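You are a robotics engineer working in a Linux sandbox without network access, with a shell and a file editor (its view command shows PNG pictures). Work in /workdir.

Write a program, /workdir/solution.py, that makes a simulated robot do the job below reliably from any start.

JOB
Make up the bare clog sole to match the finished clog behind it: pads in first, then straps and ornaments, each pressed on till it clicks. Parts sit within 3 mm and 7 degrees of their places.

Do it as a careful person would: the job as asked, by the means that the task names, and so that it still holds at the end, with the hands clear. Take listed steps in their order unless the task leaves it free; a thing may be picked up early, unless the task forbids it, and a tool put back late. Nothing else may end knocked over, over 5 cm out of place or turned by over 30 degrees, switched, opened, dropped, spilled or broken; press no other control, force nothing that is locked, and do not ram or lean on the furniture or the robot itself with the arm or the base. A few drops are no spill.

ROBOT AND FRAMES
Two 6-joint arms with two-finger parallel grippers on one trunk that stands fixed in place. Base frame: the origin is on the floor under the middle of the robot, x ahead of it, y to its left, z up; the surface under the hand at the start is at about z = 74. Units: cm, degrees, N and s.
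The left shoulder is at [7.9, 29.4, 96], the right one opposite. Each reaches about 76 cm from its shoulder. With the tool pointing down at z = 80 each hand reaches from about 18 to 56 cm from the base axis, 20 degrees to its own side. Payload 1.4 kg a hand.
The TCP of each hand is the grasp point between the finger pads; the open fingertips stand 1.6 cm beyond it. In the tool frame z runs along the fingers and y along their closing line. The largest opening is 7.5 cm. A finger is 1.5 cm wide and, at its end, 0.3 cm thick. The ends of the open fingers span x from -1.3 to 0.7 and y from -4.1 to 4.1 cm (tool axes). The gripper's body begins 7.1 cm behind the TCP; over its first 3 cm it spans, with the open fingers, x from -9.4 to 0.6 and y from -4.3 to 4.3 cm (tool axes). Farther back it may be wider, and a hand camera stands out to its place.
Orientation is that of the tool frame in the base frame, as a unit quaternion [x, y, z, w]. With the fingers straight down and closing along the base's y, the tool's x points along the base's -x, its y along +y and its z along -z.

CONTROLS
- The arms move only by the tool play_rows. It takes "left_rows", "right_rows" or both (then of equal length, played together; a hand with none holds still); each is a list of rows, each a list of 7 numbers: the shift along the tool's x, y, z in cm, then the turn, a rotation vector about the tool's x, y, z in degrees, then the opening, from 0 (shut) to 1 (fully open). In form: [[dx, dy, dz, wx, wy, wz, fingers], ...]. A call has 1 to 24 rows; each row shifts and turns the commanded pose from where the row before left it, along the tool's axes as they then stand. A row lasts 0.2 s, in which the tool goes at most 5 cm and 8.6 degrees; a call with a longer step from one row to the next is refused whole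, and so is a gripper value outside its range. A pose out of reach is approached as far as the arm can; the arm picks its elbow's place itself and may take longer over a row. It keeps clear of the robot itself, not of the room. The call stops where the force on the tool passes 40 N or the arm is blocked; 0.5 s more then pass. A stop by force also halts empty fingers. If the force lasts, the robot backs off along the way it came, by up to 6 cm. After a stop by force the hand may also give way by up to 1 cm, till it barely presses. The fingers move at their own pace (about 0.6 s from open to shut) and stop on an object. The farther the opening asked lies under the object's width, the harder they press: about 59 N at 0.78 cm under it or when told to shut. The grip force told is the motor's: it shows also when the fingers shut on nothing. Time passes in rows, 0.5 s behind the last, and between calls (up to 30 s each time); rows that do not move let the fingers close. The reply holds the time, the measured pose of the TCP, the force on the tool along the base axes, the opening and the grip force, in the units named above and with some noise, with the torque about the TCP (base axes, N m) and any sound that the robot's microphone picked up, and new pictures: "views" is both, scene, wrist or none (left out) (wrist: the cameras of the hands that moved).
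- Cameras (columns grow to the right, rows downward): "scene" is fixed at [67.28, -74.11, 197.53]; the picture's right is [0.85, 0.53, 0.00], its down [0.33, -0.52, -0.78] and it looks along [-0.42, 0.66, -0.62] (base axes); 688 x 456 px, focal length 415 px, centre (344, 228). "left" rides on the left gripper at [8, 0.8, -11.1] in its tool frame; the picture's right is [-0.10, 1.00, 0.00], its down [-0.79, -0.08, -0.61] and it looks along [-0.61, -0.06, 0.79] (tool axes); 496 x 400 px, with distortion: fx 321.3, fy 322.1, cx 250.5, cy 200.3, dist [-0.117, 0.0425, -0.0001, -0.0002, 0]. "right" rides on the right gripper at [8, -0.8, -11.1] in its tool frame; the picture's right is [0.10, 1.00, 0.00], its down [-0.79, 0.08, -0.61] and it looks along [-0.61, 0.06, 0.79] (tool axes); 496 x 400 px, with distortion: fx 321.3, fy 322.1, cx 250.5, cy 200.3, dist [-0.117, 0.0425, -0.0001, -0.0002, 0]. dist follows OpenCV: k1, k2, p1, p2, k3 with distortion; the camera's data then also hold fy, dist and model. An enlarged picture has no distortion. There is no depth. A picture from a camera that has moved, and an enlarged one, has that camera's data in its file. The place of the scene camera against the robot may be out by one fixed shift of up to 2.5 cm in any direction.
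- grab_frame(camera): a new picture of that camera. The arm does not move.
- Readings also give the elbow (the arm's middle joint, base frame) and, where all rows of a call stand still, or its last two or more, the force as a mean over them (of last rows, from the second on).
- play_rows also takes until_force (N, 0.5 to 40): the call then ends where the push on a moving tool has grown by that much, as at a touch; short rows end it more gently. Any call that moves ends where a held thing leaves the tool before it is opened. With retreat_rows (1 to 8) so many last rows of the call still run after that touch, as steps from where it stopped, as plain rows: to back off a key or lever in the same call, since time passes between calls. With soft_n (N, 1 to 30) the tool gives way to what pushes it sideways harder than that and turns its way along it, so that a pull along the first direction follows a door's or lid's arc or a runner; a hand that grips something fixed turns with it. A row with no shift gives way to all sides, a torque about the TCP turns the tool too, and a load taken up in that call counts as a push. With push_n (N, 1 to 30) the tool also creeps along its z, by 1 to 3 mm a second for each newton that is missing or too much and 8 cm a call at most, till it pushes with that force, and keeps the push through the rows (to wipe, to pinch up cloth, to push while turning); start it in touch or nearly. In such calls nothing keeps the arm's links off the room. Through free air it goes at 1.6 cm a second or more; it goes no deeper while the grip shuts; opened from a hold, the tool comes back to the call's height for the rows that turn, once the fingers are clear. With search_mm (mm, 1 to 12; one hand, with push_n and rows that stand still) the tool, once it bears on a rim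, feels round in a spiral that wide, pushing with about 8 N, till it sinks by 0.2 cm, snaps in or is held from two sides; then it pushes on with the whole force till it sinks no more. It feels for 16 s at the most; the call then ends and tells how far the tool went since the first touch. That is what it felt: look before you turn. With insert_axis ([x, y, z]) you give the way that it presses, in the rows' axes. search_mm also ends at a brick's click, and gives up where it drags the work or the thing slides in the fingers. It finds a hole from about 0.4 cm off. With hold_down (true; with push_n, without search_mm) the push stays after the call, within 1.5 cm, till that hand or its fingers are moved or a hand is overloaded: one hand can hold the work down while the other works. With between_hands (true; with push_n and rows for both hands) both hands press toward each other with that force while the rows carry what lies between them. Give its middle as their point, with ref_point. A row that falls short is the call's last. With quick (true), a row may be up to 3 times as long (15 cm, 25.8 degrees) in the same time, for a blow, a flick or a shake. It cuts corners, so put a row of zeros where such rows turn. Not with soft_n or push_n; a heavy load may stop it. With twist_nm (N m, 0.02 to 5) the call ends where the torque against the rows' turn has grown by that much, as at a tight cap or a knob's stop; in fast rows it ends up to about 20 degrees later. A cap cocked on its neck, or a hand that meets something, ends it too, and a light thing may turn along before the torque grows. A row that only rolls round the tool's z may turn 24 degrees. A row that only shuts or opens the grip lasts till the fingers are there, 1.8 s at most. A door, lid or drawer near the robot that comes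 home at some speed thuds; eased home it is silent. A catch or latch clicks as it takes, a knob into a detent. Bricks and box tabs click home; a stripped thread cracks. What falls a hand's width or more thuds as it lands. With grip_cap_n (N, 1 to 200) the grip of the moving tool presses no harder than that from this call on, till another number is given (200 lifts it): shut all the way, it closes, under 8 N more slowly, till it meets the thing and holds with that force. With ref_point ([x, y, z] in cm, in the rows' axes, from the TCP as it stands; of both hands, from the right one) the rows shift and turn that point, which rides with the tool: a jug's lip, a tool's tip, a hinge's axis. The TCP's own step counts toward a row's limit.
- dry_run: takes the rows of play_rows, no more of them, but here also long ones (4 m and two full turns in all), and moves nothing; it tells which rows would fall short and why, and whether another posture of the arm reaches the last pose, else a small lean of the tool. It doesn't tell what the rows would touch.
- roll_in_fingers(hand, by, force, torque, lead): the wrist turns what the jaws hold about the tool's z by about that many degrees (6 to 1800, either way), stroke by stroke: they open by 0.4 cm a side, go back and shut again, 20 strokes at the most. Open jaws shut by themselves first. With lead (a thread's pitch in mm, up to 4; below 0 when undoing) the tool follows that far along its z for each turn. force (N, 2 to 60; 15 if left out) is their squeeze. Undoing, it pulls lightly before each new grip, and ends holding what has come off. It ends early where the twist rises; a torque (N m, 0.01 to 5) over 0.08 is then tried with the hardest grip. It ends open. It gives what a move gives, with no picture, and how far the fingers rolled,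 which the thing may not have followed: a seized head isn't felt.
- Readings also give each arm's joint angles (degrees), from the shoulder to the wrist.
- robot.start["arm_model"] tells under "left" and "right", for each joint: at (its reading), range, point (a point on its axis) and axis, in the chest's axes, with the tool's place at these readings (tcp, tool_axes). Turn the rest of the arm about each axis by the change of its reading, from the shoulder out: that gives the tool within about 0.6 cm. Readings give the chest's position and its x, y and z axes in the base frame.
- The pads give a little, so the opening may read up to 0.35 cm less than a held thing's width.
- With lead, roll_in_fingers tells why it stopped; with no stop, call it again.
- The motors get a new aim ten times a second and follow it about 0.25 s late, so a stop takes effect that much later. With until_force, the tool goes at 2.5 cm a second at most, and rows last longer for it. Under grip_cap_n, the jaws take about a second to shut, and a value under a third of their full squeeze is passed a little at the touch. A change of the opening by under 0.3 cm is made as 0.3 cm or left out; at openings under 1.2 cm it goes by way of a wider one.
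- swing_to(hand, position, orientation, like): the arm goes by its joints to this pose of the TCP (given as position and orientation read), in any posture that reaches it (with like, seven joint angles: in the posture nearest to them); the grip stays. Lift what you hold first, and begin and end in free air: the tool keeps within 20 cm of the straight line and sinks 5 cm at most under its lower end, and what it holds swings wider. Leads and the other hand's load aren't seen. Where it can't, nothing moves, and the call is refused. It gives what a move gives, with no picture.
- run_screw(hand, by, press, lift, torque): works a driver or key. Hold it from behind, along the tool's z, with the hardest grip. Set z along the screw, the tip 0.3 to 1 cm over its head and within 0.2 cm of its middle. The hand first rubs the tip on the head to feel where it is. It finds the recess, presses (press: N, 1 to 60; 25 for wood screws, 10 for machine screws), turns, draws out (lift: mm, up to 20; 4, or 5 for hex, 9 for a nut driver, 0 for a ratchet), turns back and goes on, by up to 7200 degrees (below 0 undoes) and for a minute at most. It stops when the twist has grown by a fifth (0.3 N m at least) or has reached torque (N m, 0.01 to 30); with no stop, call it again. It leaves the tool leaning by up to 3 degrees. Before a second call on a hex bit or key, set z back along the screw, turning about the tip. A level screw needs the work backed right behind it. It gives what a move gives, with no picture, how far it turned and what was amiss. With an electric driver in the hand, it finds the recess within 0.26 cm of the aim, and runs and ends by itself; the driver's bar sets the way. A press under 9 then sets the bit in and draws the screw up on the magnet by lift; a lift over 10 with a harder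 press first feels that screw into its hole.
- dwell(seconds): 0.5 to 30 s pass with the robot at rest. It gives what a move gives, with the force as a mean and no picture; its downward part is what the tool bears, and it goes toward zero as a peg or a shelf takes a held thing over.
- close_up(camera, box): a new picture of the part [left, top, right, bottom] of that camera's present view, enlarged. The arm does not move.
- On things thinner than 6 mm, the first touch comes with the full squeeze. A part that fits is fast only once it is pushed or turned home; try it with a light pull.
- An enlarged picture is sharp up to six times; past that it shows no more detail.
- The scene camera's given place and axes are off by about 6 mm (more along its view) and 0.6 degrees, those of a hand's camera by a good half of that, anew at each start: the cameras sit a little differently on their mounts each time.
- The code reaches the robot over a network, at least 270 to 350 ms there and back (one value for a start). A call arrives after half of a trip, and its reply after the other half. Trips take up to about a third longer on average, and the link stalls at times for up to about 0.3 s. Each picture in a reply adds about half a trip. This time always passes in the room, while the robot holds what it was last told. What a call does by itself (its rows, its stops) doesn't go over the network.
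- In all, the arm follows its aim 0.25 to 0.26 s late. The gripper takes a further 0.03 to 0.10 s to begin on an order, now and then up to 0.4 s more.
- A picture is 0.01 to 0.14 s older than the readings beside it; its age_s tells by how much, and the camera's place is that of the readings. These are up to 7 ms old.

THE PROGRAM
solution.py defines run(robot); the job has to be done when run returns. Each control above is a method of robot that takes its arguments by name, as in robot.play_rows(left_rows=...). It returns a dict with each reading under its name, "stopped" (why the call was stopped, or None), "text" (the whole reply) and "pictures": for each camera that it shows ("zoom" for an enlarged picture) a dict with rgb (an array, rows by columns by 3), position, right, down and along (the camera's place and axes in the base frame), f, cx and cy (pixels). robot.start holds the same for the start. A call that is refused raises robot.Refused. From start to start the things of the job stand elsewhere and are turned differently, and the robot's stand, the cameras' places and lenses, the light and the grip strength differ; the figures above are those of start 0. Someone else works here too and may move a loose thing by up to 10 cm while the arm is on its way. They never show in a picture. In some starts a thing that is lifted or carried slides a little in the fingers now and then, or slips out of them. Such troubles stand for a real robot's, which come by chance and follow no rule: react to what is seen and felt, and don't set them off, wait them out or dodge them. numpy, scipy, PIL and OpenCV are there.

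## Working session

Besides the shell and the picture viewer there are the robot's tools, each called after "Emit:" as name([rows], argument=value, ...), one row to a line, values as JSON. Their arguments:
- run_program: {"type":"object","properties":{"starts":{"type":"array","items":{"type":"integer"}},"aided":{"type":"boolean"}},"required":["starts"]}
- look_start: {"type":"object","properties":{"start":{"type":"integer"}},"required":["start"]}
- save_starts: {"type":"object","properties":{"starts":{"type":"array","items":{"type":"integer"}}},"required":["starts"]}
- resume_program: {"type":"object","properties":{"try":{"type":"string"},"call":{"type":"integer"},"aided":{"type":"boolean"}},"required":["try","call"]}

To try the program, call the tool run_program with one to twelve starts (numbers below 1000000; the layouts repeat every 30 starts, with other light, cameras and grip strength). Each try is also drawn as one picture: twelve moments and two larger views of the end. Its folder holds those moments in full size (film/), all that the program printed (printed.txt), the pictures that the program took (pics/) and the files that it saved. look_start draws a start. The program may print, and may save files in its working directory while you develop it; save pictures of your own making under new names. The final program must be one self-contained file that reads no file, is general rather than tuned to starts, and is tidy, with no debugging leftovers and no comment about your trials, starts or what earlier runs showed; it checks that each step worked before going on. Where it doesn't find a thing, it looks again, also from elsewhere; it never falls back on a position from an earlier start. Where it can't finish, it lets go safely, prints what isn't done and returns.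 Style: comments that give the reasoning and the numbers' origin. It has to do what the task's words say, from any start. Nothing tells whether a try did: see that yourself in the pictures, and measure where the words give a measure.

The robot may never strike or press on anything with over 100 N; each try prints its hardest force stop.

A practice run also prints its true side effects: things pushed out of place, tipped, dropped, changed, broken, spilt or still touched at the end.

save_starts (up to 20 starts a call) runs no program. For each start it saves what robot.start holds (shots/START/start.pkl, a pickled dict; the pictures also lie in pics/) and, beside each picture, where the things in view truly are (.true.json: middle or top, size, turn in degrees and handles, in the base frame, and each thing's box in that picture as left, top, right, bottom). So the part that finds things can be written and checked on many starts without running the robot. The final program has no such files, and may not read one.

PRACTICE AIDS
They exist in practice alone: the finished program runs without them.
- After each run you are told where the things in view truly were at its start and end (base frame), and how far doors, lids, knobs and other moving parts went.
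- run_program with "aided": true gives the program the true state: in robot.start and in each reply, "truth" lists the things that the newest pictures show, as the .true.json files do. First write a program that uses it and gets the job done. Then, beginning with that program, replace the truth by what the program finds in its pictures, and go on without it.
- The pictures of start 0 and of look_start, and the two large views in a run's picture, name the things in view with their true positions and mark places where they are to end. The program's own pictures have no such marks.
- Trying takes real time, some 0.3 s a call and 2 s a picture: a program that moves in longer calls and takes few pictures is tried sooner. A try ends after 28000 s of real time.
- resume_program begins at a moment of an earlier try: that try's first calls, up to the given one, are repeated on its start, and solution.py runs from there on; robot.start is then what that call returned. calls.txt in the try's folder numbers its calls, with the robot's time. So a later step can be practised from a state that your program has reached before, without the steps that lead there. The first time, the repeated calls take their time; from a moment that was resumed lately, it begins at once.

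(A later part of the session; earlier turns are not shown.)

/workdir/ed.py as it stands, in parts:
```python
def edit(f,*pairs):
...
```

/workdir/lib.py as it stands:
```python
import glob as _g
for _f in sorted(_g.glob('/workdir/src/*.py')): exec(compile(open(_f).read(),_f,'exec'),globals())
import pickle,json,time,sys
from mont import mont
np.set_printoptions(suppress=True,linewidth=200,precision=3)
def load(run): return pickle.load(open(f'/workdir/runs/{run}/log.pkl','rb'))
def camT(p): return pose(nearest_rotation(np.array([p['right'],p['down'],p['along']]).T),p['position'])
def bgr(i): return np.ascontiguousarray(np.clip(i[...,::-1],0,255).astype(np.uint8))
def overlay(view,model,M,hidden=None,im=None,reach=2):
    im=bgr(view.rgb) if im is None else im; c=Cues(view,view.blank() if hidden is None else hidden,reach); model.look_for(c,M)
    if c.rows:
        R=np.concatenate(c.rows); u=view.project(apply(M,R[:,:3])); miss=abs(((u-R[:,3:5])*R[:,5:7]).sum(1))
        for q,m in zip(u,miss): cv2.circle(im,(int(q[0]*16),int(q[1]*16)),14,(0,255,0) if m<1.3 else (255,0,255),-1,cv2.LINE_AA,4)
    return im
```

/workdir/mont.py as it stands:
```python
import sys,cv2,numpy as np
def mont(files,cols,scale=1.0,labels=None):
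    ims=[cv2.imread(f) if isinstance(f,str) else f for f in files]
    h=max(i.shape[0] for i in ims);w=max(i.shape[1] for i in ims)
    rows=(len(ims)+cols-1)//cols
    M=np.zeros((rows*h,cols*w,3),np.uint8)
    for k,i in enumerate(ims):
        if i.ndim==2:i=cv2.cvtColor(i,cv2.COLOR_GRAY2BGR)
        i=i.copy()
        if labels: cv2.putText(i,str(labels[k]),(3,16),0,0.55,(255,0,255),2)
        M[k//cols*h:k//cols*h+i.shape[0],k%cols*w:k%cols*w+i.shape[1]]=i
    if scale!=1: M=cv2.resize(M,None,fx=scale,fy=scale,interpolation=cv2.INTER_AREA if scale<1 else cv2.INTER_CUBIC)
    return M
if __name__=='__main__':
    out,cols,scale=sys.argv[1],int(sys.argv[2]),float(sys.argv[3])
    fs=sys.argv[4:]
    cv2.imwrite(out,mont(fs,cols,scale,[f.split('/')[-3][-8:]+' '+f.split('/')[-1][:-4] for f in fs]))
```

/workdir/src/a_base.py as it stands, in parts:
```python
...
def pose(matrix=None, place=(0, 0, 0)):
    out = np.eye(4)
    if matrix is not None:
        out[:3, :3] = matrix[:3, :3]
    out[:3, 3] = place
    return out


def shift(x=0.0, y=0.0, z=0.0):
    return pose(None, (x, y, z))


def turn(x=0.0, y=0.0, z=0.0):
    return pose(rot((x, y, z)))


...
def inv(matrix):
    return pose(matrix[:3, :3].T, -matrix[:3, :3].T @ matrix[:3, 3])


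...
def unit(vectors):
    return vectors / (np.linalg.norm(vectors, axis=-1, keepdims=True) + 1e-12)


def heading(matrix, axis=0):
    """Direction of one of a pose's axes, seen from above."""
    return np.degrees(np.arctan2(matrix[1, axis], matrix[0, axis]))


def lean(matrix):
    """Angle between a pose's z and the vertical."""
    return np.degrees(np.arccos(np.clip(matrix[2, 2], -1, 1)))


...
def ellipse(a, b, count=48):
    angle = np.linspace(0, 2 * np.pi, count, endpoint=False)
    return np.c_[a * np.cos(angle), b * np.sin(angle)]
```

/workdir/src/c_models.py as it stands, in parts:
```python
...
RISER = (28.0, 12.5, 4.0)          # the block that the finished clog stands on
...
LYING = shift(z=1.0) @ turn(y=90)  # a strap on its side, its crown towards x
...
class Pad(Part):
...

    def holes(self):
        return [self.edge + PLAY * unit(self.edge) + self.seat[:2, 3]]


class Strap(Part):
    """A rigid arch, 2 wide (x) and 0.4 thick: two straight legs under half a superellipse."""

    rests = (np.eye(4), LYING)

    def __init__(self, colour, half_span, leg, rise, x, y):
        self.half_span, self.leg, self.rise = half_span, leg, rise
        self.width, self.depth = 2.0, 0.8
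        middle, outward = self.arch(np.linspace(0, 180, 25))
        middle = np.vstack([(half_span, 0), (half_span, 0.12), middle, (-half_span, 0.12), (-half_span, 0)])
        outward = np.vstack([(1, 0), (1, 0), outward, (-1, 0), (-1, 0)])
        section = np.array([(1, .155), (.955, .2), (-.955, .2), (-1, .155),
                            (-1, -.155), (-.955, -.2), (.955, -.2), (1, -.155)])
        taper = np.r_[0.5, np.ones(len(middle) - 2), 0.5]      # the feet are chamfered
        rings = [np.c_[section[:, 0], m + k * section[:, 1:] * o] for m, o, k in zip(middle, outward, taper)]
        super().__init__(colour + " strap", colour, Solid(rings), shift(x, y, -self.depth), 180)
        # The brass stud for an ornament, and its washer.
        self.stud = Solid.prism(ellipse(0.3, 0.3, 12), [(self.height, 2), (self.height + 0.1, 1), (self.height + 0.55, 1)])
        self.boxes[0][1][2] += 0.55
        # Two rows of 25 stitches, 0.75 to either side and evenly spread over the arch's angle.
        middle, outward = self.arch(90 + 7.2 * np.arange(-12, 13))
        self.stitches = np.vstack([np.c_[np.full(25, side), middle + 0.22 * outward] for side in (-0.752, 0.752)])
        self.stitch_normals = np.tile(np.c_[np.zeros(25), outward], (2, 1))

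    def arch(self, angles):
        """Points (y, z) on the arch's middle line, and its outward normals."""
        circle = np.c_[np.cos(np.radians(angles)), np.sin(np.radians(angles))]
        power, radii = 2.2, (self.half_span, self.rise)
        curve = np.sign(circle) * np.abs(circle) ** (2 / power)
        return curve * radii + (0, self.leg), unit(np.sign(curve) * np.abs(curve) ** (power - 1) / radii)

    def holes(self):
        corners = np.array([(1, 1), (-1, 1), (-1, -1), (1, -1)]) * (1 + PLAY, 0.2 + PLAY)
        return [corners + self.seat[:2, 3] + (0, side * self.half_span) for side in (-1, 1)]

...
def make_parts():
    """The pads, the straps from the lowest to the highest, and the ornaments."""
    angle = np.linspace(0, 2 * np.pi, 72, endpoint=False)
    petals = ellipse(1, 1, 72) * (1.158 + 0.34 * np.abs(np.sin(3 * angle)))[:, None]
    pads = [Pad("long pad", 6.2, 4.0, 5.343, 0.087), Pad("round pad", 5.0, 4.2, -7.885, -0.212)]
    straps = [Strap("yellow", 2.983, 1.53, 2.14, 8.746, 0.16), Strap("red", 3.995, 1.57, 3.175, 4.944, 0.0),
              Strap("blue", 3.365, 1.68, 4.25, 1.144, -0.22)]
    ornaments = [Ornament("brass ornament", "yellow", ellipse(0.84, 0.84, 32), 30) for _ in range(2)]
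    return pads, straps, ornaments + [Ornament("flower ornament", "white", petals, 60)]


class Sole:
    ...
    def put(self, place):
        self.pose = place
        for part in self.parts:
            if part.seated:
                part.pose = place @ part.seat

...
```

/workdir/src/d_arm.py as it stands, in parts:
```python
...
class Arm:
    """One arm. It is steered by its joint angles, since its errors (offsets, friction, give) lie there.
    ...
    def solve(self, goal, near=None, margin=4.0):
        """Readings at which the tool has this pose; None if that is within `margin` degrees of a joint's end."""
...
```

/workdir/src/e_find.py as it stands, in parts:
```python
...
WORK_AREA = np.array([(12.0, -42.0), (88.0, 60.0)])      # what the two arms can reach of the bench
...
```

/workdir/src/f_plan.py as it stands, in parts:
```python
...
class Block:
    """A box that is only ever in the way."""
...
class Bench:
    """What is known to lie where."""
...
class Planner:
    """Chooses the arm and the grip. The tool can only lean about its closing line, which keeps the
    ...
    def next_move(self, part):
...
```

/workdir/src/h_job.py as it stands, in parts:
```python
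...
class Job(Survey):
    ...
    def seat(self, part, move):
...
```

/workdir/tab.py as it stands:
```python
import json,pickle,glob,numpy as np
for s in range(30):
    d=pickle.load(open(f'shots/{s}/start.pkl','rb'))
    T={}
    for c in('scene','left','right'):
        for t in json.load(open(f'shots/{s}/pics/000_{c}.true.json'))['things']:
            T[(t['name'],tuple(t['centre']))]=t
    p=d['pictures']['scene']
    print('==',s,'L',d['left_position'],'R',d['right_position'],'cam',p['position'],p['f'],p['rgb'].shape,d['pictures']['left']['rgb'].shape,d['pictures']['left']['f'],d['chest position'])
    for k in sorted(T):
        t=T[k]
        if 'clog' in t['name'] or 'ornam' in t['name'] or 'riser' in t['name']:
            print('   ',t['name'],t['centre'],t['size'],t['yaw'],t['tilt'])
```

```bash
cd /workdir && cat dev.py hooks.py replay.py t29.py ed.py; ls; ls runs
```

```text
# ============================== dev harness (not part of the final program)
import pickle, time, traceback, os, sys
np.set_printoptions(suppress=True, linewidth=200, precision=2)
class DEV:
    replies = []; fits = []; n = 0; truth = {}; job = None; t = 0; replay = False
class Rec:
    def __init__(s, robot):
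        s.robot = robot; s.start = robot.start; s.Refused = getattr(robot, 'Refused', Exception); s.keep('start', {}, robot.start)
    def keep(s, name, kw, r):
        d = dict(r); DEV.t = r.get('time_s', DEV.t)
        if r.get('truth'):
            for nm in {t['name'] for t in r['truth']}: DEV.truth[nm] = [t for t in r['truth'] if t['name'] == nm]
            DEV.fresh = {t['name'] for t in r['truth']}
        DEV.n = len(DEV.replies)
        if not DEV.replay:
            d['pictures'] = {k: {**p, 'rgb': cv2.imencode('.png', p['rgb'], [16, 1])[1]} for k, p in (r.get('pictures') or {}).items()}
        DEV.replies.append((name, kw, d))
        if name != 'start':
            for l in r.get('text', '').split('\n'):
                if l and not l.startswith(('left_', 'right_', 'time', 'chest', 'left joints', 'right joints')) and name == 'play_rows': say('   TEXT', l[:200])
    def __getattr__(s, name):
        def call(**kw):
            r = getattr(s.robot, name)(**kw); s.keep(name, kw, r); return r
        return call
LOG = []
def say(*a):
    LOG.append('[%d %.0fs] ' % (DEV.n, DEV.t) + ' '.join(str(x) for x in a))
    if DEV.replay: print(LOG[-1])
TN = {'long pad': 'long clog pad', 'round pad': 'round clog pad', 'yellow strap': 'yellow clog strap', 'red strap': 'red clog strap', 'blue strap': 'blue clog strap'}
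def centre(thing, place):
    if isinstance(thing, Sole): return apply(place, (0, 0, -1.7))
    return apply(place, (0, 0, (thing.height + .55) / 2 if isinstance(thing, Strap) else .45 if isinstance(thing, Ornament) else .4))
def vs_truth(thing, place):
    nm = 'bare clog sole' if isinstance(thing, Sole) else TN.get(thing.name, thing.name); c = centre(thing, place)
    if nm not in DEV.truth: return ''
    t = min(DEV.truth[nm], key=lambda t: np.linalg.norm(c - t['centre']))
    return 'vs truth%s %s yaw %.1f/%s tilt %s' % ('' if nm in DEV.fresh else '(old)', c - t['centre'], heading(place), t['yaw'], t['tilt'])
_fit_near = fit_near
def fit_near(thing, shot, place, spread, reaches, others=()):
    f = _fit_near(thing, shot, place, spread, reaches, others); DEV.fits.append((DEV.n, thing, shot, f, shot.hidden(others) if DEV.replay else None)) if DEV.replay else None
    return f
def hook(cls, name, after=None, before=None):
    old = getattr(cls, name) if not isinstance(cls, dict) else cls[name]
    def new(*a, **k):
        if before: before(*a, **k)
        r = old(*a, **k)
        if after: after(r, *a, **k)
        return r
    if isinstance(cls, dict): cls[name] = new
    else: setattr(cls, name, new)
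_run = run
def run(robot):
    t0 = time.process_time()
    try: _run(Rec(robot))
    except Exception: say('EXC', traceback.format_exc()[-1500:]); print('EXC', traceback.format_exc()[-600:])
    if not DEV.replay:
        pickle.dump(DEV.replies, open('replies.pkl', 'wb')); open('log.txt', 'w').write('\n'.join(LOG))
    print('cpu %.0f' % (time.process_time() - t0))
def dbg(thing, shot, fit):
    if DEV.replay: DEV.fits.append((DEV.n, thing, shot, fit, shot.hidden()))
def _cal(r, arms, sightings, ff):
    say('calib miss %.2f' % r[1], 'n', len(sightings), 'scores', [round(f.score, 2) for _, f in sightings], 'fing', [round(f.score, 2) for _, f in ff], vs_truth(DEV.job.bench.sole, r[0]))
    for a in arms: say('   ', a.side, a.offsets, unstep(inv(a.given_mount) @ a.mount))
hook(globals(), 'calibrate', _cal)
hook(Survey, '__init__', lambda r, s, robot: setattr(DEV, 'job', s))
hook(Survey, 'read_pattern', lambda r, s: say('pattern', s.bench.pattern[0].pose[:3, 3], heading(s.bench.pattern[0].pose), [(o.name, o.strap.name, round(heading(o.seat), 1)) for o in s.bench.ornaments]))
hook(Survey, 'confirm', lambda r, s, part, shot, fit, *a: say('confirm', part.name, fit.place[:3, 3], 'coarse %.2f' % fit.merit, 'REJECTED' if r is None else 'score %.2f cover %.2f shown %.2f ' % (r.score, r.cover, r.shown) + vs_truth(part, r.place)))
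hook(Survey, 'find_parts', lambda r, s, parts: say('find_parts missing', [p.name for p in parts if p.pose is None]))
"""python3 replay.py RUN  : run the current src offline on the recorded replies; import for DEV.fits / show()"""
exec(open('/workdir/lib.py').read())
for _f in('dev.py','hooks.py'): exec(compile(open('/workdir/'+_f).read(),_f,'exec'),globals())
class End(BaseException): pass
def dec(r): return {**r,'pictures':{k:{**p,'rgb':cv2.imdecode(p['rgb'],1)} for k,p in r['pictures'].items()}}
class Fake:
    def __init__(s,run,upto): s.R=pickle.load(open(f'/workdir/runs/{run}/replies.pkl','rb')); s.start=dec(s.R[0][2]); s.i=0; s.upto=upto
    def __getattr__(s,name):
        def call(**kw):
            s.i+=1
            if s.i>=len(s.R) or s.i>s.upto: raise End
            if s.R[s.i][0]!=name: print('DIVERGED at',s.i,name,s.R[s.i][0]); raise End
            return dec(s.R[s.i][2])
        return call
def replay(r,upto=1e9):
    DEV.replay=True
    try: run(Fake(r,upto))
    except End: pass
def show(calls,out='v/a.png',cols=3,scale=1,best=True):
    ims=[];labs=[]
    for n in calls:
        F=[f for f in DEV.fits if f[0]==n]
        if not F:
            ims.append(bgr(list(DEV.replies[n][2]['pictures'].values())[0]['rgb']));labs.append(n);continue
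        im=bgr(F[0][2].view.rgb); by={}
        for f in F:
            k=id(f[1]) if best else id(f)
            if k not in by or f[3].count>=by[k][3].count*.9: by[k]=f
        for _,thing,shot,f,hid in by.values(): overlay(shot.view,thing,f.pose,hid,im)
        ims.append(im); labs.append('%d '%n+' '.join('%.2f'%f[3].score for f in by.values()))
    cv2.imwrite(out,mont(ims,cols,scale,labs))
if __name__=='__main__':
    calls=[int(c) for c in sys.argv[2:]]
    if calls:
        import io,contextlib
        with contextlib.redirect_stdout(io.StringIO()): replay(sys.argv[1],max(calls))
        show(calls)
    else: replay(sys.argv[1])
from replay import *
from scipy.optimize import least_squares
R=pickle.load(open('runs/017_start9/replies.pkl','rb')); V=pickle.load(open('runs/017_start9/views.pkl','rb'))
def arch(a,leg,b,p,t):
    t=np.radians(t); s=np.maximum(np.sin(t),1e-9)
    return np.c_[a*np.cos(t),leg+b*s**p], unit(np.c_[b*p*s**(p-1)*np.cos(t),a*s])
def shape(q,g):
    a,leg,b=q; p,side,off,th,ch,cz,w,cw,step_=g
    m,o=arch(a,leg,b,p,np.linspace(0,180,25)); m=np.vstack([(a,0),(a,cz),m,(-a,cz),(-a,0)]); o=np.vstack([(1,0),(1,0),o,(-1,0),(-1,0)])
    sec=np.array([(w,th-.045),(w-.045,th),(-w+.045,th),(-w,th-.045),(-w,-th+.045),(-w+.045,-th),(w-.045,-th),(w,-th+.045)])
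    tp=np.r_[1-ch/th,np.ones(len(m)-2),1-ch/th]; tw=np.r_[1-cw,np.ones(len(m)-2),1-cw]
    rings=np.array([np.c_[sec[:,0]*kw,mm+k*sec[:,1:]*oo] for mm,oo,k,kw in zip(m,o,tp,tw)])
    m,o=arch(a,leg,b,p,90+step_*np.arange(-12,13))
    return rings,np.vstack([np.c_[np.full(25,s),m+off*o] for s in(-side,side)]),np.tile(np.c_[np.zeros(25),o],(2,1))
def allp(q,g):
    rings,st,_=shape(q,g); caps=np.repeat(rings.mean(1,keepdims=True),8,1)
    return np.vstack([np.concatenate([caps[:1],rings,caps[-1:]]).reshape(-1,3),st])
cols=['yellow','red','blue']; Q=np.array([[2.983,1.5,2.17],[3.995,1.5,3.24],[3.365,1.6,4.33]]); G=np.array([.8,.752,.22,.2,.1,.12,1,.02,7.2]); G0=G.copy(); GS=np.array([.1,.05,.03,.02,.05,.1,.002,.05,.1])
parts={s.colour:s for s in make_parts()[1]}; obs=[]
for n,c,cam,P,h in V:
    v=View(dec(R[n][2])['pictures']['zoom']); h=np.unpackbits(h).reshape(400,496)
    M=Fit(parts[c],v,inv(cam)@P,(.5,.5,.3,1,1,3),(20,12,8,5,5,5),h).pose
    obs.append([n,cols.index(c),v,h,M,cam])
for it,reach in enumerate((5,4,3,2,2,2)):
    data=[]
    for ci,c in enumerate(cols):
        s=parts[c]; rings,s.stitches,s.stitch_normals=shape(Q[ci],G); s.solid=Solid(rings)
    for o in obs:
        n,ci,v,h,M,cam=o; s=parts[cols[ci]]
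        g=cam@M; g=shift(*g[:2,3],74)@turn(z=heading(g)); f=Fit(s,v,inv(cam)@g,(.5,.5,.3,.5,.5,3),(reach,min(reach,3),2),h,start=M); o[4]=M=f.pose
        c=Cues(v,h,min(reach,3)); s.look_for(c,M); Rw=np.concatenate(c.rows); A=allp(Q[ci],G); ns=len(s.solid.points)
        E=np.vstack([s.solid.edges[:,:2],np.repeat(np.arange(ns,ns+50)[:,None],2,1)]); a=A[E[:,0]]; d=A[E[:,1]]-a
        t=np.clip(((Rw[:,None,:3]-a)*d).sum(2)/((d*d).sum(1)+1e-9),0,1); j=np.linalg.norm(a+t[...,None]*d-Rw[:,None,:3],axis=2).argmin(1)
        data.append((E[j],t[np.arange(len(j)),j][:,None],Rw,inv(cam)@g,f.score))
    def res(x,full=True):
        Qq=x[:9].reshape(3,3); Gg=x[9:18]; X=x[18:].reshape(-1,6); A=[allp(q,Gg) for q in Qq]; out=[]
        for o,(E,t,Rw,g,_),xx in zip(obs,data,X):
            M=o[4]@step(xx); P=A[o[1]][E[:,0]]*(1-t)+A[o[1]][E[:,1]]*t
            out.append(((o[2].project(apply(M,P))-Rw[:,3:5])*Rw[:,5:7]).sum(1)/np.maximum(Rw[:,7],.6)); out.append(unstep(inv(g)@M)/(9,9,.15,.4,.4,99))
        return np.r_[np.concatenate(out),(Gg-G0)/GS]
    x=np.r_[Q.ravel(),G,np.zeros(6*len(obs))]
    from scipy.sparse import lil_matrix
    sp=lil_matrix((len(res(x)),len(x)),dtype=int); sp[:,:18]=1; k=0
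    for i,d in enumerate(data): m=len(d[2])+6; sp[k:k+m,18+6*i:24+6*i]=1; k+=m
    for _ in range(3):
        from scipy.optimize._numdiff import approx_derivative
        r=res(x); J=approx_derivative(res,x,sparsity=sp,abs_step=1e-5,method='2-point').toarray(); w=1/(1+(r/.7)**2); w[-9:]=1
        x=x-np.linalg.solve(J.T*w@J,J.T@(w*r))
    Q=x[:9].reshape(3,3); G=x[9:18]
    for o,xx in zip(obs,x[18:].reshape(-1,6)): o[4]=o[4]@step(xx)
    print(Q.ravel(),G,'med %.3f'%np.median(abs(res(x))),'score %.2f'%np.mean([d[4] for d in data]))
for ci in range(3): print(cols[ci],np.array([(o[5]@o[4])[2,3]-74 for o in obs if o[1]==ci]).round(2),np.array([d[4] for o,d in zip(obs,data) if o[1]==ci]).round(2))
def edit(f,*pairs):
    f='/workdir/'+f; s=open(f).read()
    for a,b in pairs:
        if isinstance(a,tuple):
            assert s.count(a[0])==1,(f,a,s.count(a[0])); i=s.index(a[0]); j=s.index(a[1],i+1) if a[1] else len(s); s=s[:i]+b+s[j:]
        else:
            assert s.count(a)==1,(f,a,s.count(a)); s=s.replace(a,b)
    open(f,'w').write(s)
__pycache__
ba.pkl
build.sh
cal.pkl
dev.py
devlib.py
ed.py
exp.py
hooks.py
kin.py
lib.py
mont.py
pics
replay.py
runs
shots
solution.py
src
start0
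straps.pkl
t1.py
t10.py
t11.py
t12.py
t13.py
t14.py
t15.py
t16.py
t17.py
t18.py
t19.py
t2.py
t20.py
t21.py
t22.py
t23.py
t24.py
t25.py
t26.py
t27.py
t28.py
t29.py
t3.py
t4.py
t5.py
t6.py
t7.py
t8.py
t9.py
tab.py
u.py
v
x1.py
x2.py
x3.py
002_start1
004_start5
005_start5
006_start5
007_start2
007_start4
008_start11
008_start12
008_start17
009_start16
010_start4
011_start11
011_start4
012_start2
012_start5
013_start2
013_start5
014_start3
015_start3
016_start3
017_start16
017_start9
```

```bash
cd /workdir && sed -i 's/reshape(400,496)/[:v.rgb.shape[0]*v.rgb.shape[1]].reshape(v.rgb.shape[:2])/; s/np.unpackbits(h)\.\[/np.unpackbits(h)[/' t29.py && grep -n unpackbits t29.py && time python3 t29.py; cat lib.py; python3 tab.py | head -40
```

```text
21:    v=View(dec(R[n][2])['pictures']['zoom']); h=np.unpackbits(h)[:v.rgb.shape[0]*v.rgb.shape[1]].reshape(v.rgb.shape[:2])
[2.98 1.43 2.25 4.   1.49 3.29 3.36 1.56 4.42] [0.82 0.75 0.22 0.2  0.12 0.14 1.   0.02 7.1 ] med 0.455 score 0.91
[2.99 1.44 2.26 4.   1.5  3.3  3.35 1.56 4.43] [0.82 0.75 0.22 0.2  0.12 0.16 1.   0.01 7.09] med 0.265 score 0.94
[2.98 1.44 2.25 4.   1.5  3.29 3.35 1.57 4.42] [0.82 0.75 0.22 0.2  0.11 0.16 1.   0.01 7.09] med 0.216 score 0.94
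[2.98 1.44 2.25 4.   1.51 3.29 3.35 1.58 4.41] [0.82 0.75 0.22 0.2  0.11 0.17 1.   0.01 7.09] med 0.207 score 0.95
[2.98 1.44 2.25 4.   1.5  3.29 3.35 1.58 4.41] [0.82 0.75 0.22 0.21 0.11 0.17 1.   0.01 7.09] med 0.205 score 0.95
[2.98 1.44 2.25 4.   1.5  3.28 3.35 1.58 4.41] [0.82 0.75 0.22 0.21 0.11 0.17 1.   0.01 7.09] med 0.203 score 0.95
yellow [-0.06 -0.42 -0.28 -0.01 -0.12 -0.1  -0.51 -0.03  0.19  0.13  0.25  0.05  0.19  0.17  0.3   0.02] [0.98 0.99 0.96 0.98 0.95 0.98 1.   0.99 1.   0.99 0.96 1.   0.98 0.96 0.98 1.  ]
red [-0.15 -0.26 -0.36 -0.01 -0.15 -0.11 -0.46 -0.05] [0.98 0.99 0.91 0.93 0.99 0.94 0.98 0.97]
blue [-0.24 -0.25 -0.48 -0.13 -0.3  -0.22 -0.56 -0.13  0.22  0.23  0.26  0.03  0.25  0.13  0.34  0.06] [0.91 0.98 0.95 0.96 0.85 0.88 0.98 0.93 0.95 0.94 0.96 0.96 0.82 0.52 0.98 0.86]
import glob as _g
for _f in sorted(_g.glob('/workdir/src/*.py')): exec(compile(open(_f).read(),_f,'exec'),globals())
import pickle,json,time,sys
from mont import mont
np.set_printoptions(suppress=True,linewidth=200,precision=3)
def load(run): return pickle.load(open(f'/workdir/runs/{run}/log.pkl','rb'))
def camT(p): return pose(nearest_rotation(np.array([p['right'],p['down'],p['along']]).T),p['position'])
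def bgr(i): return np.ascontiguousarray(np.clip(i[...,::-1],0,255).astype(np.uint8))
def overlay(view,model,M,hidden=None,im=None,reach=2):
    im=bgr(view.rgb) if im is None else im; c=Cues(view,view.blank() if hidden is None else hidden,reach); model.look_for(c,M)
    if c.rows:
        R=np.concatenate(c.rows); u=view.project(apply(M,R[:,:3])); miss=abs(((u-R[:,3:5])*R[:,5:7]).sum(1))
        for q,m in zip(u,miss): cv2.circle(im,(int(q[0]*16),int(q[1]*16)),14,(0,255,0) if m<1.3 else (255,0,255),-1,cv2.LINE_AA,4)
    return im
== 0 L [34.75, 19.01, 96.84] R [30.32, -13.71, 99.87] cam [ 67.28 -74.11 197.53] 415.2 (456, 688, 3) (400, 496, 3) 321.3 [-0.01, -0.01, 96.0]
    bare clog sole [45.8, 13.5, 75.7] [25.0, 9.5, 3.4] -10.0 0
    blue clog strap [41.3, 27.6, 77.4] [2.0, 7.1, 6.7] -69.0 0
    brass ornament [39.5, -7.8, 74.4] [1.6, 1.6, 0.9] -108.0 0
    brass ornament [43.0, 3.9, 74.4] [1.6, 1.6, 0.9] -127.0 0
    finished clog [72.8, 15.5, 82.8] [25.0, 9.5, 9.6] -90.0 0
    flower ornament [37.0, 2.9, 74.4] [2.7, 2.7, 0.9] -54.0 0
    long clog pad [46.4, -9.4, 74.4] [6.2, 4.0, 0.8] -95.0 0
    pattern riser [72.8, 15.5, 76.0] [28.0, 12.5, 4.0] -90.0 0
    red clog strap [44.7, 34.5, 76.8] [2.0, 8.4, 5.5] -86.0 0
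    round clog pad [58.7, -0.8, 74.4] [5.0, 4.2, 0.8] -137.0 0
    yellow clog strap [55.4, 28.0, 76.2] [2.0, 6.4, 4.4] -60.0 0
== 1 L [30.38, 25.07, 96.84] R [27.34, -1.9, 99.3] cam [ 65.85 133.54 201.31] 341.7 (456, 688, 3) (400, 496, 3) 321.3 [-0.01, 0.01, 95.99]
    bare clog sole [47.3, 17.7, 75.7] [25.0, 9.5, 3.4] 84.0 0
    blue clog strap [37.7, 37.7, 77.4] [2.0, 7.1, 6.7] -121.0 0
    brass ornament [30.7, 18.0, 74.4] [1.6, 1.6, 0.9] -82.0 0
    brass ornament [36.1, 0.5, 74.4] [1.6, 1.6, 0.9] -118.0 0
    finished clog [67.8, 15.5, 82.8] [25.0, 9.5, 9.6] -90.0 0
    flower ornament [41.3, 1.1, 74.4] [2.7, 2.7, 0.9] 4.0 0
    long clog pad [30.4, 4.1, 74.4] [6.2, 4.0, 0.8] -77.0 0
    pattern riser [67.8, 15.5, 76.0] [28.0, 12.5, 4.0] -90.0 0
    red clog strap [49.7, 43.5, 76.8] [2.0, 8.4, 5.5] -51.0 0
    round clog pad [37.1, 7.6, 74.4] [5.0, 4.2, 0.8] -87.0 0
    yellow clog strap [58.3, 35.0, 76.2] [2.0, 6.4, 4.4] -113.0 0
== 2 L [33.4, 21.25, 96.73] R [26.54, -8.02, 102.66] cam [ 29.96 -63.69 164.76] 359.1 (456, 688, 3) (400, 496, 3) 321.3 [-0.0, -0.02, 96.01]
    bare clog sole [51.8, 14.2, 75.7] [25.0, 9.5, 3.4] -95.0 0
    blue clog strap [35.2, 36.0, 77.4] [2.0, 7.1, 6.7] -82.0 0
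    brass ornament [29.7, -11.1, 74.4] [1.6, 1.6, 0.9] -75.0 0
    brass ornament [41.0, 15.6, 74.4] [1.6, 1.6, 0.9] -118.0 0
    finished clog [67.8, 15.5, 82.8] [25.0, 9.5, 9.6] -90.0 0
    flower ornament [39.2, 5.7, 74.4] [2.7, 2.7, 0.9] -68.0 0
    long clog pad [40.2, -3.3, 74.4] [6.2, 4.0, 0.8] 89.0 0
    pattern riser [67.8, 15.5, 76.0] [28.0, 12.5, 4.0] -90.0 0
    red clog strap [44.4, 43.6, 75.0] [2.0, 8.4, 5.5] 112.0 90
    round clog pad [46.9, -5.7, 74.4] [5.0, 4.2, 0.8] -81.0 0
    yellow clog strap [54.7, 33.4, 75.0] [2.0, 6.4, 4.4] -125.0 90
== 3 L [24.18, 48.83, 100.22] R [31.91, -9.44, 96.73] cam [ 68.33 -17.47 196.6 ] 270.7 (456, 688, 3) (400, 496, 3) 321.3 [0.0, -0.0, 96.0]
    bare clog sole [49.9, 17.8, 75.7] [25.0, 9.5, 3.4] -83.0 0
    blue clog strap [35.2, 25.7, 77.4] [2.0, 7.1, 6.7] -87.0 0
    brass ornament [34.2, 9.1, 74.4] [1.6, 1.6, 0.9] -104.0 0
real	0m8.685s
user	0m10.552s
sys	0m0.264s
Traceback (most recent call last):
  File "/workdir/tab.py", line 13, in <module>
    print('   ',t['name'],t['centre'],t['size'],t['yaw'],t['tilt'])
    ~~~~~^^^^^^^^^^^^^^^^^^^^^^^^^^^^^^^^^^^^^^^^^^^^^^^^^^^^^^^^^^
BrokenPipeError: [Errno 32] Broken pipe
```

```bash
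cd /workdir && python3 - <<'E'
from ed import edit
edit('src/c_models.py',
 ('"""A rigid arch, 2 wide (x) and 0.4 thick: two straight legs under half a superellipse."""','"""A rigid arch, 2 wide (x) and 0.4 thick: two straight legs under a slightly squared half ellipse."""'),
 ('self.width, self.depth = 2.0, 0.8','self.width, self.depth = 2.0, 1.0'),
 ('(half_span, 0.12), middle, (-half_span, 0.12)','(half_span, 0.17), middle, (-half_span, 0.17)'),
 ('90 + 7.2 * np.arange(-12, 13)','np.linspace(5, 175, 25)'),
 (('        circle = np.c_[np.cos(np.radians(angles))','    def holes(self):\n        corners'),
  '''        cos, sin, power = np.cos(np.radians(angles)), np.maximum(np.sin(np.radians(angles)), 1e-9), 0.82
        return (np.c_[self.half_span * cos, self.leg + self.rise * sin ** power],
                unit(np.c_[self.rise * power * sin ** (power - 1) * cos, self.half_span * sin]))

'''),
 ('2.983, 1.53, 2.14','2.983, 1.44, 2.25'),('3.995, 1.57, 3.175','3.995, 1.5, 3.285'),('3.365, 1.68, 4.25','3.355, 1.58, 4.41'))
E
ls start0/pics; cat start0/pics/000_scene.json | head -30; cat runs/014_start3/log.txt | grep -v TEXT | cut -c1-170 | sed -n 1,200p | grep -n "pad" 
```

```text
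000_left.json
000_left.png
000_right.json
000_right.png
000_scene.json
000_scene.png
{"position": [67.28, -74.11, 197.53], "right": [0.8451, 0.5346, 0.0], "down": [0.332, -0.5248, -0.7838], "along": [-0.419, 0.6624, -0.621], "f": 415.2, "cx": 344.0, "cy": 228.0, "age_s": 0.086}5:[45 78s] confirm long pad [46.72  0.08 73.93] coarse 0.86 score 0.99 cover 0.96 shown 1.00 vs truth [ 1.03 -0.1  -0.2 ] yaw 88.4/-92.0 tilt 0
9:[53 87s] confirm round pad [57.89 -8.01 73.97] coarse 0.83 score 0.99 cover 0.96 shown 1.00 vs truth [ 1.13 -0.19 -0.01] yaw 81.3/-98.0 tilt 0
14:[60 94s] move long pad left True tilt 8
15:[63 101s] confirm long pad [46.59 -0.47 73.66] coarse 0.93 score 0.80 cover 0.98 shown 1.00 vs truth [ 0.82 -0.33 -0.12] yaw 89.7/-92.0 tilt 0
16:[66 104s] confirm long pad [39.06  6.29 74.1 ] coarse 0.93 score 1.00 cover 0.96 shown 0.82 vs truth [ 0.79 -0.1   0.13] yaw 88.4/-91.0 tilt 0
18:[66 104s] move long pad left True tilt 0
19:[70 110s] confirm long pad [39.07  6.23 73.91] coarse 0.79 score 0.94 cover 0.97 shown 1.00 vs truth [ 0.77 -0.24 -0.37] yaw 88.9/-91.0 tilt 0
20:[73 113s] confirm long pad [39.16  6.32 73.75] coarse 0.86 score 0.83 cover 0.97 shown 1.00 vs truth [0.9  0.15 0.05] yaw 89.4/-91.0 tilt 0
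21:[79 122s] gripped long pad gap 3.84 of 4.0 moved [-0.03 -0.05 -0.01 -0.1   0.08 -0.07]
22:[82 123s] held long pad score 0.99 n 111 change [-0.13 -0.04  0.07 -0.92  0.32 -0.83] gap 3.84
26:[91 134s] held long pad score 0.92 n 101 change [ 0.01 -0.    0.01 -0.09 -0.11  0.03] gap 3.84
30:[94 136s] held long pad score 0.93 n 104 change [ 0.06  0.01  0.08 -0.19 -0.44  0.57] gap 3.84
34:[97 138s] held long pad score 0.94 n 104 change [-0.07 -0.01 -0.09 -0.05  0.13 -0.68] gap 3.84
38:[100 140s] held long pad score 0.97 n 108 change [ 0.   -0.   -0.    0.05  0.02  0.07] gap 3.84
48:[110 151s] held long pad score 0.95 n 104 change [-0.01 -0.01  0.03 -1.07 -1.01 -0.59] gap 3.84
```

View /workdir/start0/pics/000_left.png

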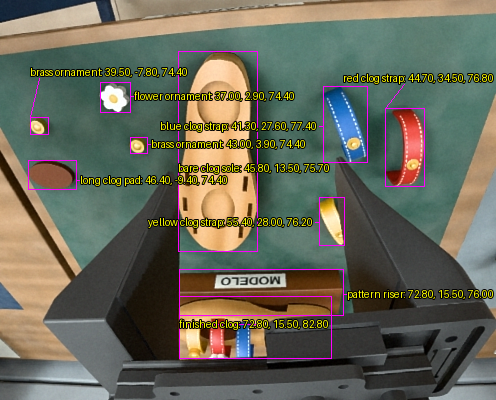

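```bash
cd /workdir && grep -v "stops so far" runs/014_start3/log.txt | cut -c1-190 | sed -n 20,75p; python3 - <<'E'
import pickle
R=pickle.load(open('/workdir/runs/014_start3/replies.pkl','rb'))
last=None
for i,(n,kw,r) in enumerate(R):
    if r.get('heard'): print(i,'heard',r['heard'])
    for t in r.get('truth') or []:
        if t['name']=='long clog pad' and i>80:
            s=str({k:v for k,v in t.items() if k not in('box','name','size')})
            if s!=last: print(i,s)
            last=s
E
```

```text
[73 113s] confirm long pad [39.16  6.32 73.75] coarse 0.86 score 0.83 cover 0.97 shown 1.00 vs truth [0.9  0.15 0.05] yaw 89.4/-91.0 tilt 0
[79 122s] gripped long pad gap 3.84 of 4.0 moved [-0.03 -0.05 -0.01 -0.1   0.08 -0.07]
[82 123s] held long pad score 0.99 n 111 change [-0.13 -0.04  0.07 -0.92  0.32 -0.83] gap 3.84
[85 128s] sole score 1.00 n 200 change [ 0.06 -0.03  0.13 -0.06 -0.3   0.  ]
[87 130s] sole score 1.00 n 174 change [ 0.   -0.04  0.07  0.02 -0.09 -0.09]
[89 134s]   by readings [-0.02  0.07  0.72  0.26  0.06 -0.01]
[91 134s] held long pad score 0.92 n 101 change [ 0.01 -0.    0.01 -0.09 -0.11  0.03] gap 3.84
[91 134s] sole score 1.00 n 140 change [-0.04 -0.04 -0.05 -0.01  0.08  0.1 ]
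[91 134s]   hover [-0.05  0.04  0.79  0.16  0.03 -0.08]
[92 136s]   by readings [ 0.07 -0.1   0.76 -0.08 -0.03  0.06]
[94 136s] held long pad score 0.93 n 104 change [ 0.06  0.01  0.08 -0.19 -0.44  0.57] gap 3.84
[94 136s] sole score 0.99 n 133 change [ 0.02  0.03  0.02  0.01 -0.04 -0.02]
[94 136s]   hover [ 0.16 -0.06  0.82 -0.26 -0.51  0.65]
[95 138s]   by readings [ 0.27  0.27  0.66  0.61 -0.5  -0.41]
[97 138s] held long pad score 0.94 n 104 change [-0.07 -0.01 -0.09 -0.05  0.13 -0.68] gap 3.84
[97 138s] sole score 0.99 n 136 change [ 0.   -0.   -0.   -0.02 -0.04 -0.03]
[97 138s]   hover [ 0.2   0.25  0.56  0.56 -0.4  -1.06]
[98 140s]   by readings [ 0.07  0.14  0.83  0.19 -0.18  0.38]
[100 140s] held long pad score 0.97 n 108 change [ 0.   -0.   -0.    0.05  0.02  0.07] gap 3.84
[100 140s] sole score 1.00 n 145 change [-0.03  0.05  0.01  0.    0.02  0.03]
[100 140s]   hover [ 0.04  0.19  0.82  0.24 -0.14  0.42]
[101 143s]   down 0.1 [-0.24 -0.29  0.93 -0.39  0.44 -0.08] [-8.5  4.2  0.6]
[102 144s]   down -0.1 [0.1  0.05 0.35 0.01 0.1  0.18] [ 7.2 -3.4 -0.9]
[103 145s]   down -0.3 [ 0.05  0.08  0.33 -0.05 -0.07 -0.15] [ 0.2  0.5 -0.9]
[104 146s]   down -0.5 [0.   0.12 0.32 0.   0.02 0.05] [ 1.1 -0.3  0.6]
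[105 147s]   push 2 [0.01 0.16 0.25 0.07 0.03 0.05] [ 2.1 -0.9  3.4] 3.84
[106 148s]   push 4 [-0.02  0.13  0.26  0.06  0.09  0.05] [ 0.4 -0.5  4. ] 3.84
[107 150s]   push 7 [-0.03  0.15  0.18  0.22  0.01  0.27] [-5.9  3.8  6.2] 3.84
[110 151s] held long pad score 0.95 n 104 change [-0.01 -0.01  0.03 -1.07 -1.01 -0.59] gap 3.84
[110 151s] sole score 0.99 n 130 change [ 0.07 -0.06 -0.05  0.01 -0.02 -0.09]
[110 151s]   after [-0.01  0.03  0.37 -0.85 -1.   -0.15]
[115 160s]   tip 0.6 [-0.03 -0.19  0.8 ] [-2.6  1.5  1.2]
[116 161s]   tip 0.3 [ 0.01 -0.17  0.83] [ 0.2 -0.9  0.8]
[117 162s]   tip 0 [ 0.3  -0.21  0.49] [-2.9  1.4  0.6]
[118 164s]   tip push 2 [ 0.25 -0.28 -0.01 -0.58 -0.59 -0.01] [-0.2 -0.2  1.8]
[119 165s]   tip push 4 [ 0.26 -0.28 -0.06 -0.63 -0.48 -0.  ] [-4.2  1.7  3.3]
[120 166s]   tip push 7 [ 0.2  -0.26 -0.12 -0.59 -0.39 -0.  ] [0.  0.1 7.9]
[121 167s]   tip push 10 [ 0.17 -0.28 -0.15 -0.69 -0.35  0.  ] [ 0.6 -2.1 10.3]
[122 168s]   tip push 14 [ 0.12 -0.26 -0.21 -0.66 -0.28  0.  ] [ 2.3 -1.9 14.9]
[123 170s]   tip push 18 [ 0.08 -0.24 -0.25 -0.64 -0.2  -0.  ] [ 1.8 -1.1 17.6]
[124 171s]   tip push 22 [ 0.04 -0.21 -0.33 -0.66 -0.24  0.01] [ 0.6 -2.  23.2]
[125 172s]   tip push 26 [-0.07 -0.18 -0.44 -0.49  0.25  0.01] [ 0.5 -0.8 26. ]
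[126 174s]   tip push 30 [-0.19 -0.12 -0.72 -0.33  0.62  0.01] [-0.8  0.9 29.1]
[128 177s] SETBACK no arm reaches it
[128 177s] SETBACK no arm reaches it
[128 177s] SETBACK no arm reaches it
[128 177s] move yellow strap left True tilt 14
[132 183s] confirm yellow strap [55.46 35.04 74.19] coarse 0.94 score 0.87 cover 0.96 shown 1.00 vs truth [1.11 0.15 0.21] yaw 95.3/-85.0 tilt 0
[135 186s] confirm yellow strap [55.46 35.13 74.13] coarse 0.93 score 0.89 cover 0.96 shown 1.00 vs truth [1.1  0.23 0.17] yaw 95.1/-85.0 tilt 0
[142 196s] gripped yellow strap gap 1.93 of 2.0 moved [ 0.1   0.05  0.09  0.11 -0.1   0.1 ]
[145 198s] held yellow strap score 0.89 n 154 change [-0.03 -0.02 -0.02  0.04  0.56  0.01] gap 1.93
[148 204s] sole score 1.00 n 169 change [-0.08  0.12 -0.07  0.26  0.19  0.15]
[150 206s] sole score 1.00 n 173 change [ 0.1   0.01  0.14  0.09 -0.1  -0.02]
[152 209s]   by readings [-0.05 -0.04  1.34 -0.48 -0.12 -0.11]
[154 209s] held yellow strap score 0.85 n 148 change [ 0.   -0.    0.   -0.05 -0.05  0.03] gap 1.93
[154 209s] sole score 0.99 n 182 change [-0.01 -0.12 -0.07 -0.14  0.09 -0.1 ]
81 {'centre': [38.3, 6.6, 76.7], 'yaw': -92.0, 'tilt': 0, 'foot_top_z': [76.2, 77.1]}
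83 {'centre': [38.2, 6.3, 86.4], 'yaw': -91.0, 'tilt': 1, 'foot_top_z': [86.0, 86.8]}
84 {'centre': [51.8, 12.3, 86.3], 'yaw': -83.0, 'tilt': 5, 'foot_top_z': [85.6, 87.0]}
86 {'centre': [51.4, 12.6, 81.3], 'yaw': -83.0, 'tilt': 1, 'foot_top_z': [80.8, 81.7]}
88 {'centre': [51.1, 12.4, 79.4], 'yaw': -83.0, 'tilt': 1, 'foot_top_z': [78.9, 79.8]}
89 {'centre': [50.6, 12.6, 78.0], 'yaw': -83.0, 'tilt': 1, 'foot_top_z': [77.6, 78.5]}
90 {'centre': [50.7, 12.6, 78.0], 'yaw': -83.0, 'tilt': 1, 'foot_top_z': [77.6, 78.5]}
92 {'centre': [50.7, 12.8, 78.0], 'yaw': -83.0, 'tilt': 1, 'foot_top_z': [77.5, 78.4]}
95 {'centre': [50.4, 12.8, 77.8], 'yaw': -84.0, 'tilt': 2, 'foot_top_z': [77.3, 78.3]}
97 {'centre': [50.4, 12.9, 77.8], 'yaw': -84.0, 'tilt': 2, 'foot_top_z': [77.3, 78.3]}
98 {'centre': [50.5, 12.7, 78.1], 'yaw': -82.0, 'tilt': 2, 'foot_top_z': [77.6, 78.6]}
101 {'centre': [51.1, 12.5, 78.2], 'yaw': -83.0, 'tilt': 1, 'foot_top_z': [77.7, 78.7]}
102 {'centre': [50.7, 12.8, 77.6], 'yaw': -83.0, 'tilt': 1, 'foot_top_z': [77.1, 78.1]}
104 {'centre': [50.6, 12.7, 77.6], 'yaw': -83.0, 'tilt': 1, 'foot_top_z': [77.1, 78.1]}
107 {'centre': [50.6, 12.7, 77.6], 'yaw': -82.0, 'tilt': 1, 'foot_top_z': [77.1, 78.1]}
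111 {'centre': [50.7, 12.7, 77.2], 'yaw': -82.0, 'tilt': 0, 'foot_top_z': [76.8, 77.6]}
226 heard snap
```

```bash
cd /workdir && cat tab.py && cat > tp.py <<'E'
"""offline planner test on the 30 true layouts"""
from lib import *
class Rb: pass
def layout(n):
    s=pickle.load(open(f'shots/{n}/start.pkl','rb')); r=Rb(); r.start=s
    arms=[Arm(r,'left'),Arm(r,'right')]; b=Bench(); T={}
    for f in sorted(_g.glob(f'shots/{n}/pics/*.true.json')):
        d=json.load(open(f)); d=d if isinstance(d,list) else d.get('things',d.get('truth'))
        for t in d: T[(t['name'],tuple(t['centre']))]=t
    T=list(T.values()); get=lambda nm:[t for t in T if t['name']==nm]
    t=get('bare clog sole')[0]; b.sole.put(shift(*t['centre'][:2],77.4)@turn(z=t['yaw']))
    t=get('finished clog')[0]; c=shift(*t['centre'][:2],81.4)@turn(z=t['yaw']); half=np.array(RISER)/2
    b.pattern=[Block(c,(-half[0],-half[1],-7.4),(half[0],half[1],0)),Block(c,(-0.5,-4.5,0),(10.2,4.5,6.4))]; b.ceiling=83.6
    brass=get('brass ornament')
    for p in b.parts:
        L=[brass.pop()] if p.name.startswith('brass') and brass else get(p.name.replace(' pad',' clog pad').replace(' strap',' clog strap')) if not p.name.startswith('brass') else []
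        if not L: continue
        t=L[0]
        p.pose=shift(*t['centre'][:2],74)@turn(z=t['yaw'])
        if t['tilt']>45: p.pose=p.pose@shift(x=-(p.height+.55)/2)@LYING
    br=b.ornaments[:2]
    for i,st in enumerate(b.straps):
        o=b.ornaments[2] if i==1 else br.pop(); o.strap,o.seat=st,st.seat@shift(z=st.height)
    cells=np.moveaxis(np.indices(b.mat.shape),0,-1)+WORK_AREA[0]+.5
    b.mat=(cells[...,0]>24)&(cells[...,0]<76)&(cells[...,1]>-17)&(cells[...,1]<47)
    return arms,b
import glob as _g
if __name__=='__main__':
  for n in map(int,sys.argv[1:] or range(30)):
    arms,b=layout(n); P=Planner(arms,b); out=[]; t0=time.time()
    for p in b.parts:
        if p.pose is None: out.append('?'); continue
        s=p.name[:2]+':'
        for _ in range(4):
            try: m=P.next_move(p)
            except Setback as e: s+='FAIL'; break
            to=b.sole.pose@m.to if m.home else m.to; q=m.arm.solve(to@m.grasp.tool)
            s+='%s%.0f'%(m.arm.side[0].upper(),180-lean(p.pose@m.grasp.tool))+('(%.0f)'%q[2] if m.home else '>')
            if m.home: break
            p.pose=m.to if not 3<lean(m.to)<20 else m.to@inv(P.NEARLY_UP)
        p.seated=True; b.sole.put(b.sole.pose); out.append(s)
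    print(n,'sole',b.sole.pose[:2,3].round(),round(heading(b.sole.pose)),' '.join(out),'%.0fs'%(time.time()-t0))
E
python3 tp.py
```

```text
import json,pickle,glob,numpy as np
for s in range(30):
    d=pickle.load(open(f'shots/{s}/start.pkl','rb'))
    T={}
    for c in('scene','left','right'):
        for t in json.load(open(f'shots/{s}/pics/000_{c}.true.json'))['things']:
            T[(t['name'],tuple(t['centre']))]=t
    p=d['pictures']['scene']
    print('==',s,'L',d['left_position'],'R',d['right_position'],'cam',p['position'],p['f'],p['rgb'].shape,d['pictures']['left']['rgb'].shape,d['pictures']['left']['f'],d['chest position'])
    for k in sorted(T):
        t=T[k]
        if 'clog' in t['name'] or 'ornam' in t['name'] or 'riser' in t['name']:
            print('   ',t['name'],t['centre'],t['size'],t['yaw'],t['tilt'])
0 sole [46. 14.] -10 lo:L30(98) ro:R36(50) ye:L16(43) re:L0(58) bl:L0(74) br:L0(57) br:L16(57) fl:L8(56) 1s
1 sole [47. 18.] 84 lo:L0(87) ro:L0(70) ye:L16(98) re:L0(70) bl:L0(66) br:L0(63) br:L0(78) fl:L0(85) 1s
2 sole [52. 14.] -95 lo:L0(61) ro:L23(71) ye:L46>L16(59) re:L0>L46>L8(47) bl:L8(55) br:L8(51) br:L16(55) fl:L0(57) 2sTraceback (most recent call last):
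  File "/workdir/tp.py", line 30, in <module>
    arms,b=layout(n); P=Planner(arms,b); out=[]; t0=time.time()
           ~~~~~~^^^
  File "/workdir/tp.py", line 12, in layout
    t=get('finished clog')[0]; c=shift(*t['centre'][:2],81.4)@turn(z=t['yaw']); half=np.array(RISER)/2
      ~~~~~~~~~~~~~~~~~~~~^^^
IndexError: list index out of range
```

```bash
cd /workdir && sed -i "s/t=get('finished clog')\[0\]; c=/t=(get('finished clog')+get('pattern riser')+[dict(centre=[max(t['centre'][0]+16,62),15.5],yaw=-90)])[0]; c=/; s/t=get('bare clog sole')\[0\];/t=(get('bare clog sole')+[dict(centre=[45,15],yaw=-90)])[0];/" tp.py && python3 tp.py
```

```text
0 sole [46. 14.] -10 lo:L30(98) ro:R36(50) ye:L16(43) re:L0(58) bl:L0(74) br:L0(57) br:L16(57) fl:L8(56) 1s
1 sole [47. 18.] 84 lo:L0(87) ro:L0(70) ye:L16(98) re:L0(70) bl:L0(66) br:L0(63) br:L0(78) fl:L0(85) 1s
2 sole [52. 14.] -95 lo:L0(61) ro:L23(71) ye:L46>L16(59) re:L0>L46>L8(47) bl:L8(55) br:L8(51) br:L16(55) fl:L0(57) 2s
3 sole [50. 18.] -83 lo:L8(63) ro:R23>L36(92) ye:L8(50) re:L8(61) bl:L0(53) br:L30(102) br:L0(50) fl:L0(50) 2s
4 sole [56. 18.] -85 lo:L23(45) ro:FAIL ye:L23(53) re:L23(63) bl:L46>L16(56) br:L23(70) br:L23(55) fl:L30(48) 2s
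5 sole [34.  7.] -100 lo:R0(78) ro:FAIL ye:L46>L0(81) re:L0(89) bl:FAIL ? ? ? 1s
6 sole [49.  9.] -104 lo:L16(60) ro:R23>L36(67) ye:L16(61) re:L0>L46>L8(49) bl:L8(55) br:L30(94) br:L0(53) fl:L0(58) 4s
7 sole [58.  7.] -112 lo:R30(36) ro:FAIL ye:L30(57) re:L30(61) bl:L46>L30(63) br:L30(61) br:R30(63) fl:R36(47) 2s
8 sole [47. 16.] -90 lo:L23(87) ro:FAIL ye:L16(81) re:L46>L23(96) bl:L0>L46>L0(66) br:L0(62) br:L0(57) fl:L0(67) 2s
9 sole [40.  7.] 11 lo:L8(76) ro:R23(97) ye:L0(51) re:FAIL bl:L0(76) br:L30(112) br:L16(76) fl:FAIL 2s
10 sole [48. 12.] -81 lo:L8(59) ro:L23(98) ye:L16(60) re:L46>L8(58) bl:L0>L46>L0(54) br:L23(92) br:L16(61) fl:L8(56) 2s
11 sole [43. 11.] -85 lo:R16(55) ro:FAIL ye:FAIL re:L30(103) bl:L0(75) br:L36(121) br:L0(52) fl:L0(66) 2s
12 sole [50. 16.] -72 lo:L8(56) ro:L30(104) ye:L16(56) re:L8(56) bl:L0(53) br:L0(54) br:L16(58) fl:L8(53) 2s
13 sole [59.  8.] -94 lo:FAIL ro:FAIL ye:L16>L36(45) re:FAIL bl:L30(53) br:L30(53) br:R36(57) fl:FAIL 93s
14 sole [50. 14.] -93 lo:L0(51) ro:L16(79) ye:L46>L16(65) re:L8(56) bl:L8(63) br:L0(57) br:L0(50) fl:L0(47) 2s
15 sole [50. 17.] -100 lo:L16(75) ro:FAIL ye:FAIL re:L0>L46>L0(50) bl:L0(54) br:L0(55) br:L0(58) fl:L36(76) 2s
16 sole [36.  7.] -74 lo:L36(119) ro:R16(48) ye:L0(68) re:L0(81) bl:L46>L0(91) ? ? fl:L0(73) 1s
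17 sole [44.  7.] -105 lo:R8(55) ro:FAIL ye:L8(61) re:L0(51) bl:L0(58) br:FAIL br:R0(51) fl:L0(61) 2s
18 sole [52.  2.] -73 lo:L30(50) ro:FAIL ye:L8>R36(87) re:FAIL bl:L23(47) br:FAIL br:R23(61) fl:FAIL 5s
19 sole [54.  8.] -86 lo:FAIL ro:R8>L36(75) ye:L36(63) re:L30(65) bl:L23(62) br:L30(78) br:L30(55) fl:L36(54) 2s
20 sole [45. 11.] -82 lo:L0(58) ro:R0>L36(112) ye:L46>L16(70) re:L0(55) bl:L0(67) br:L0(60) br:L0(51) fl:L0(55) 2s
21 sole [59. 18.] -107 lo:FAIL ro:FAIL ye:L36(84) re:L30(75) bl:L23(59) br:L30(72) br:L23(57) fl:FAIL 142s
22 sole [48. 16.] -86 lo:L23(84) ro:FAIL ye:FAIL re:L30(101) bl:L0>L46>L0(63) br:L30(107) br:L0(60) fl:L36(90) 2s
23 sole [50. 20.] -80 lo:L8(66) ro:L36(93) ye:L8(54) re:L8(64) bl:L0>L46>L0(56) br:L0(54) br:L0(53) fl:L0(53) 2s
24 sole [55.  6.] -96 lo:R36(47) ro:FAIL ye:FAIL re:L30(58) bl:L23(51) br:L23(50) br:R30(64) fl:R36(40) 2s
25 sole [54. 15.] -84 lo:R23>L30(61) ro:FAIL ye:L23(54) re:L8>R46>L16(50) bl:L16(61) br:L36(96) br:L23(53) ? 4s
26 sole [48. 16.] -80 lo:L8(66) ro:L36(102) ye:L8(53) re:L16(78) bl:L0(60) br:L0(56) br:L0(49) fl:L0(52) 1s
27 sole [46.  7.] -73 lo:L30(85) ro:FAIL ye:L30(65) re:FAIL bl:L46>L0(53) br:L23(89) br:L16(49) fl:L16(62) 2s
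28 sole [47. 16.] -84 lo:L23(85) ro:R23>L36(101) ye:L23(85) re:L30(101) bl:L0>L46>L0(65) br:L0(59) br:L0(60) fl:L0(61) 2s
29 sole [45. 10.] -89 lo:L0(58) ro:FAIL ye:FAIL re:FAIL bl:L0(62) br:L23(97) br:L0(53) fl:L8(65) 1s
```

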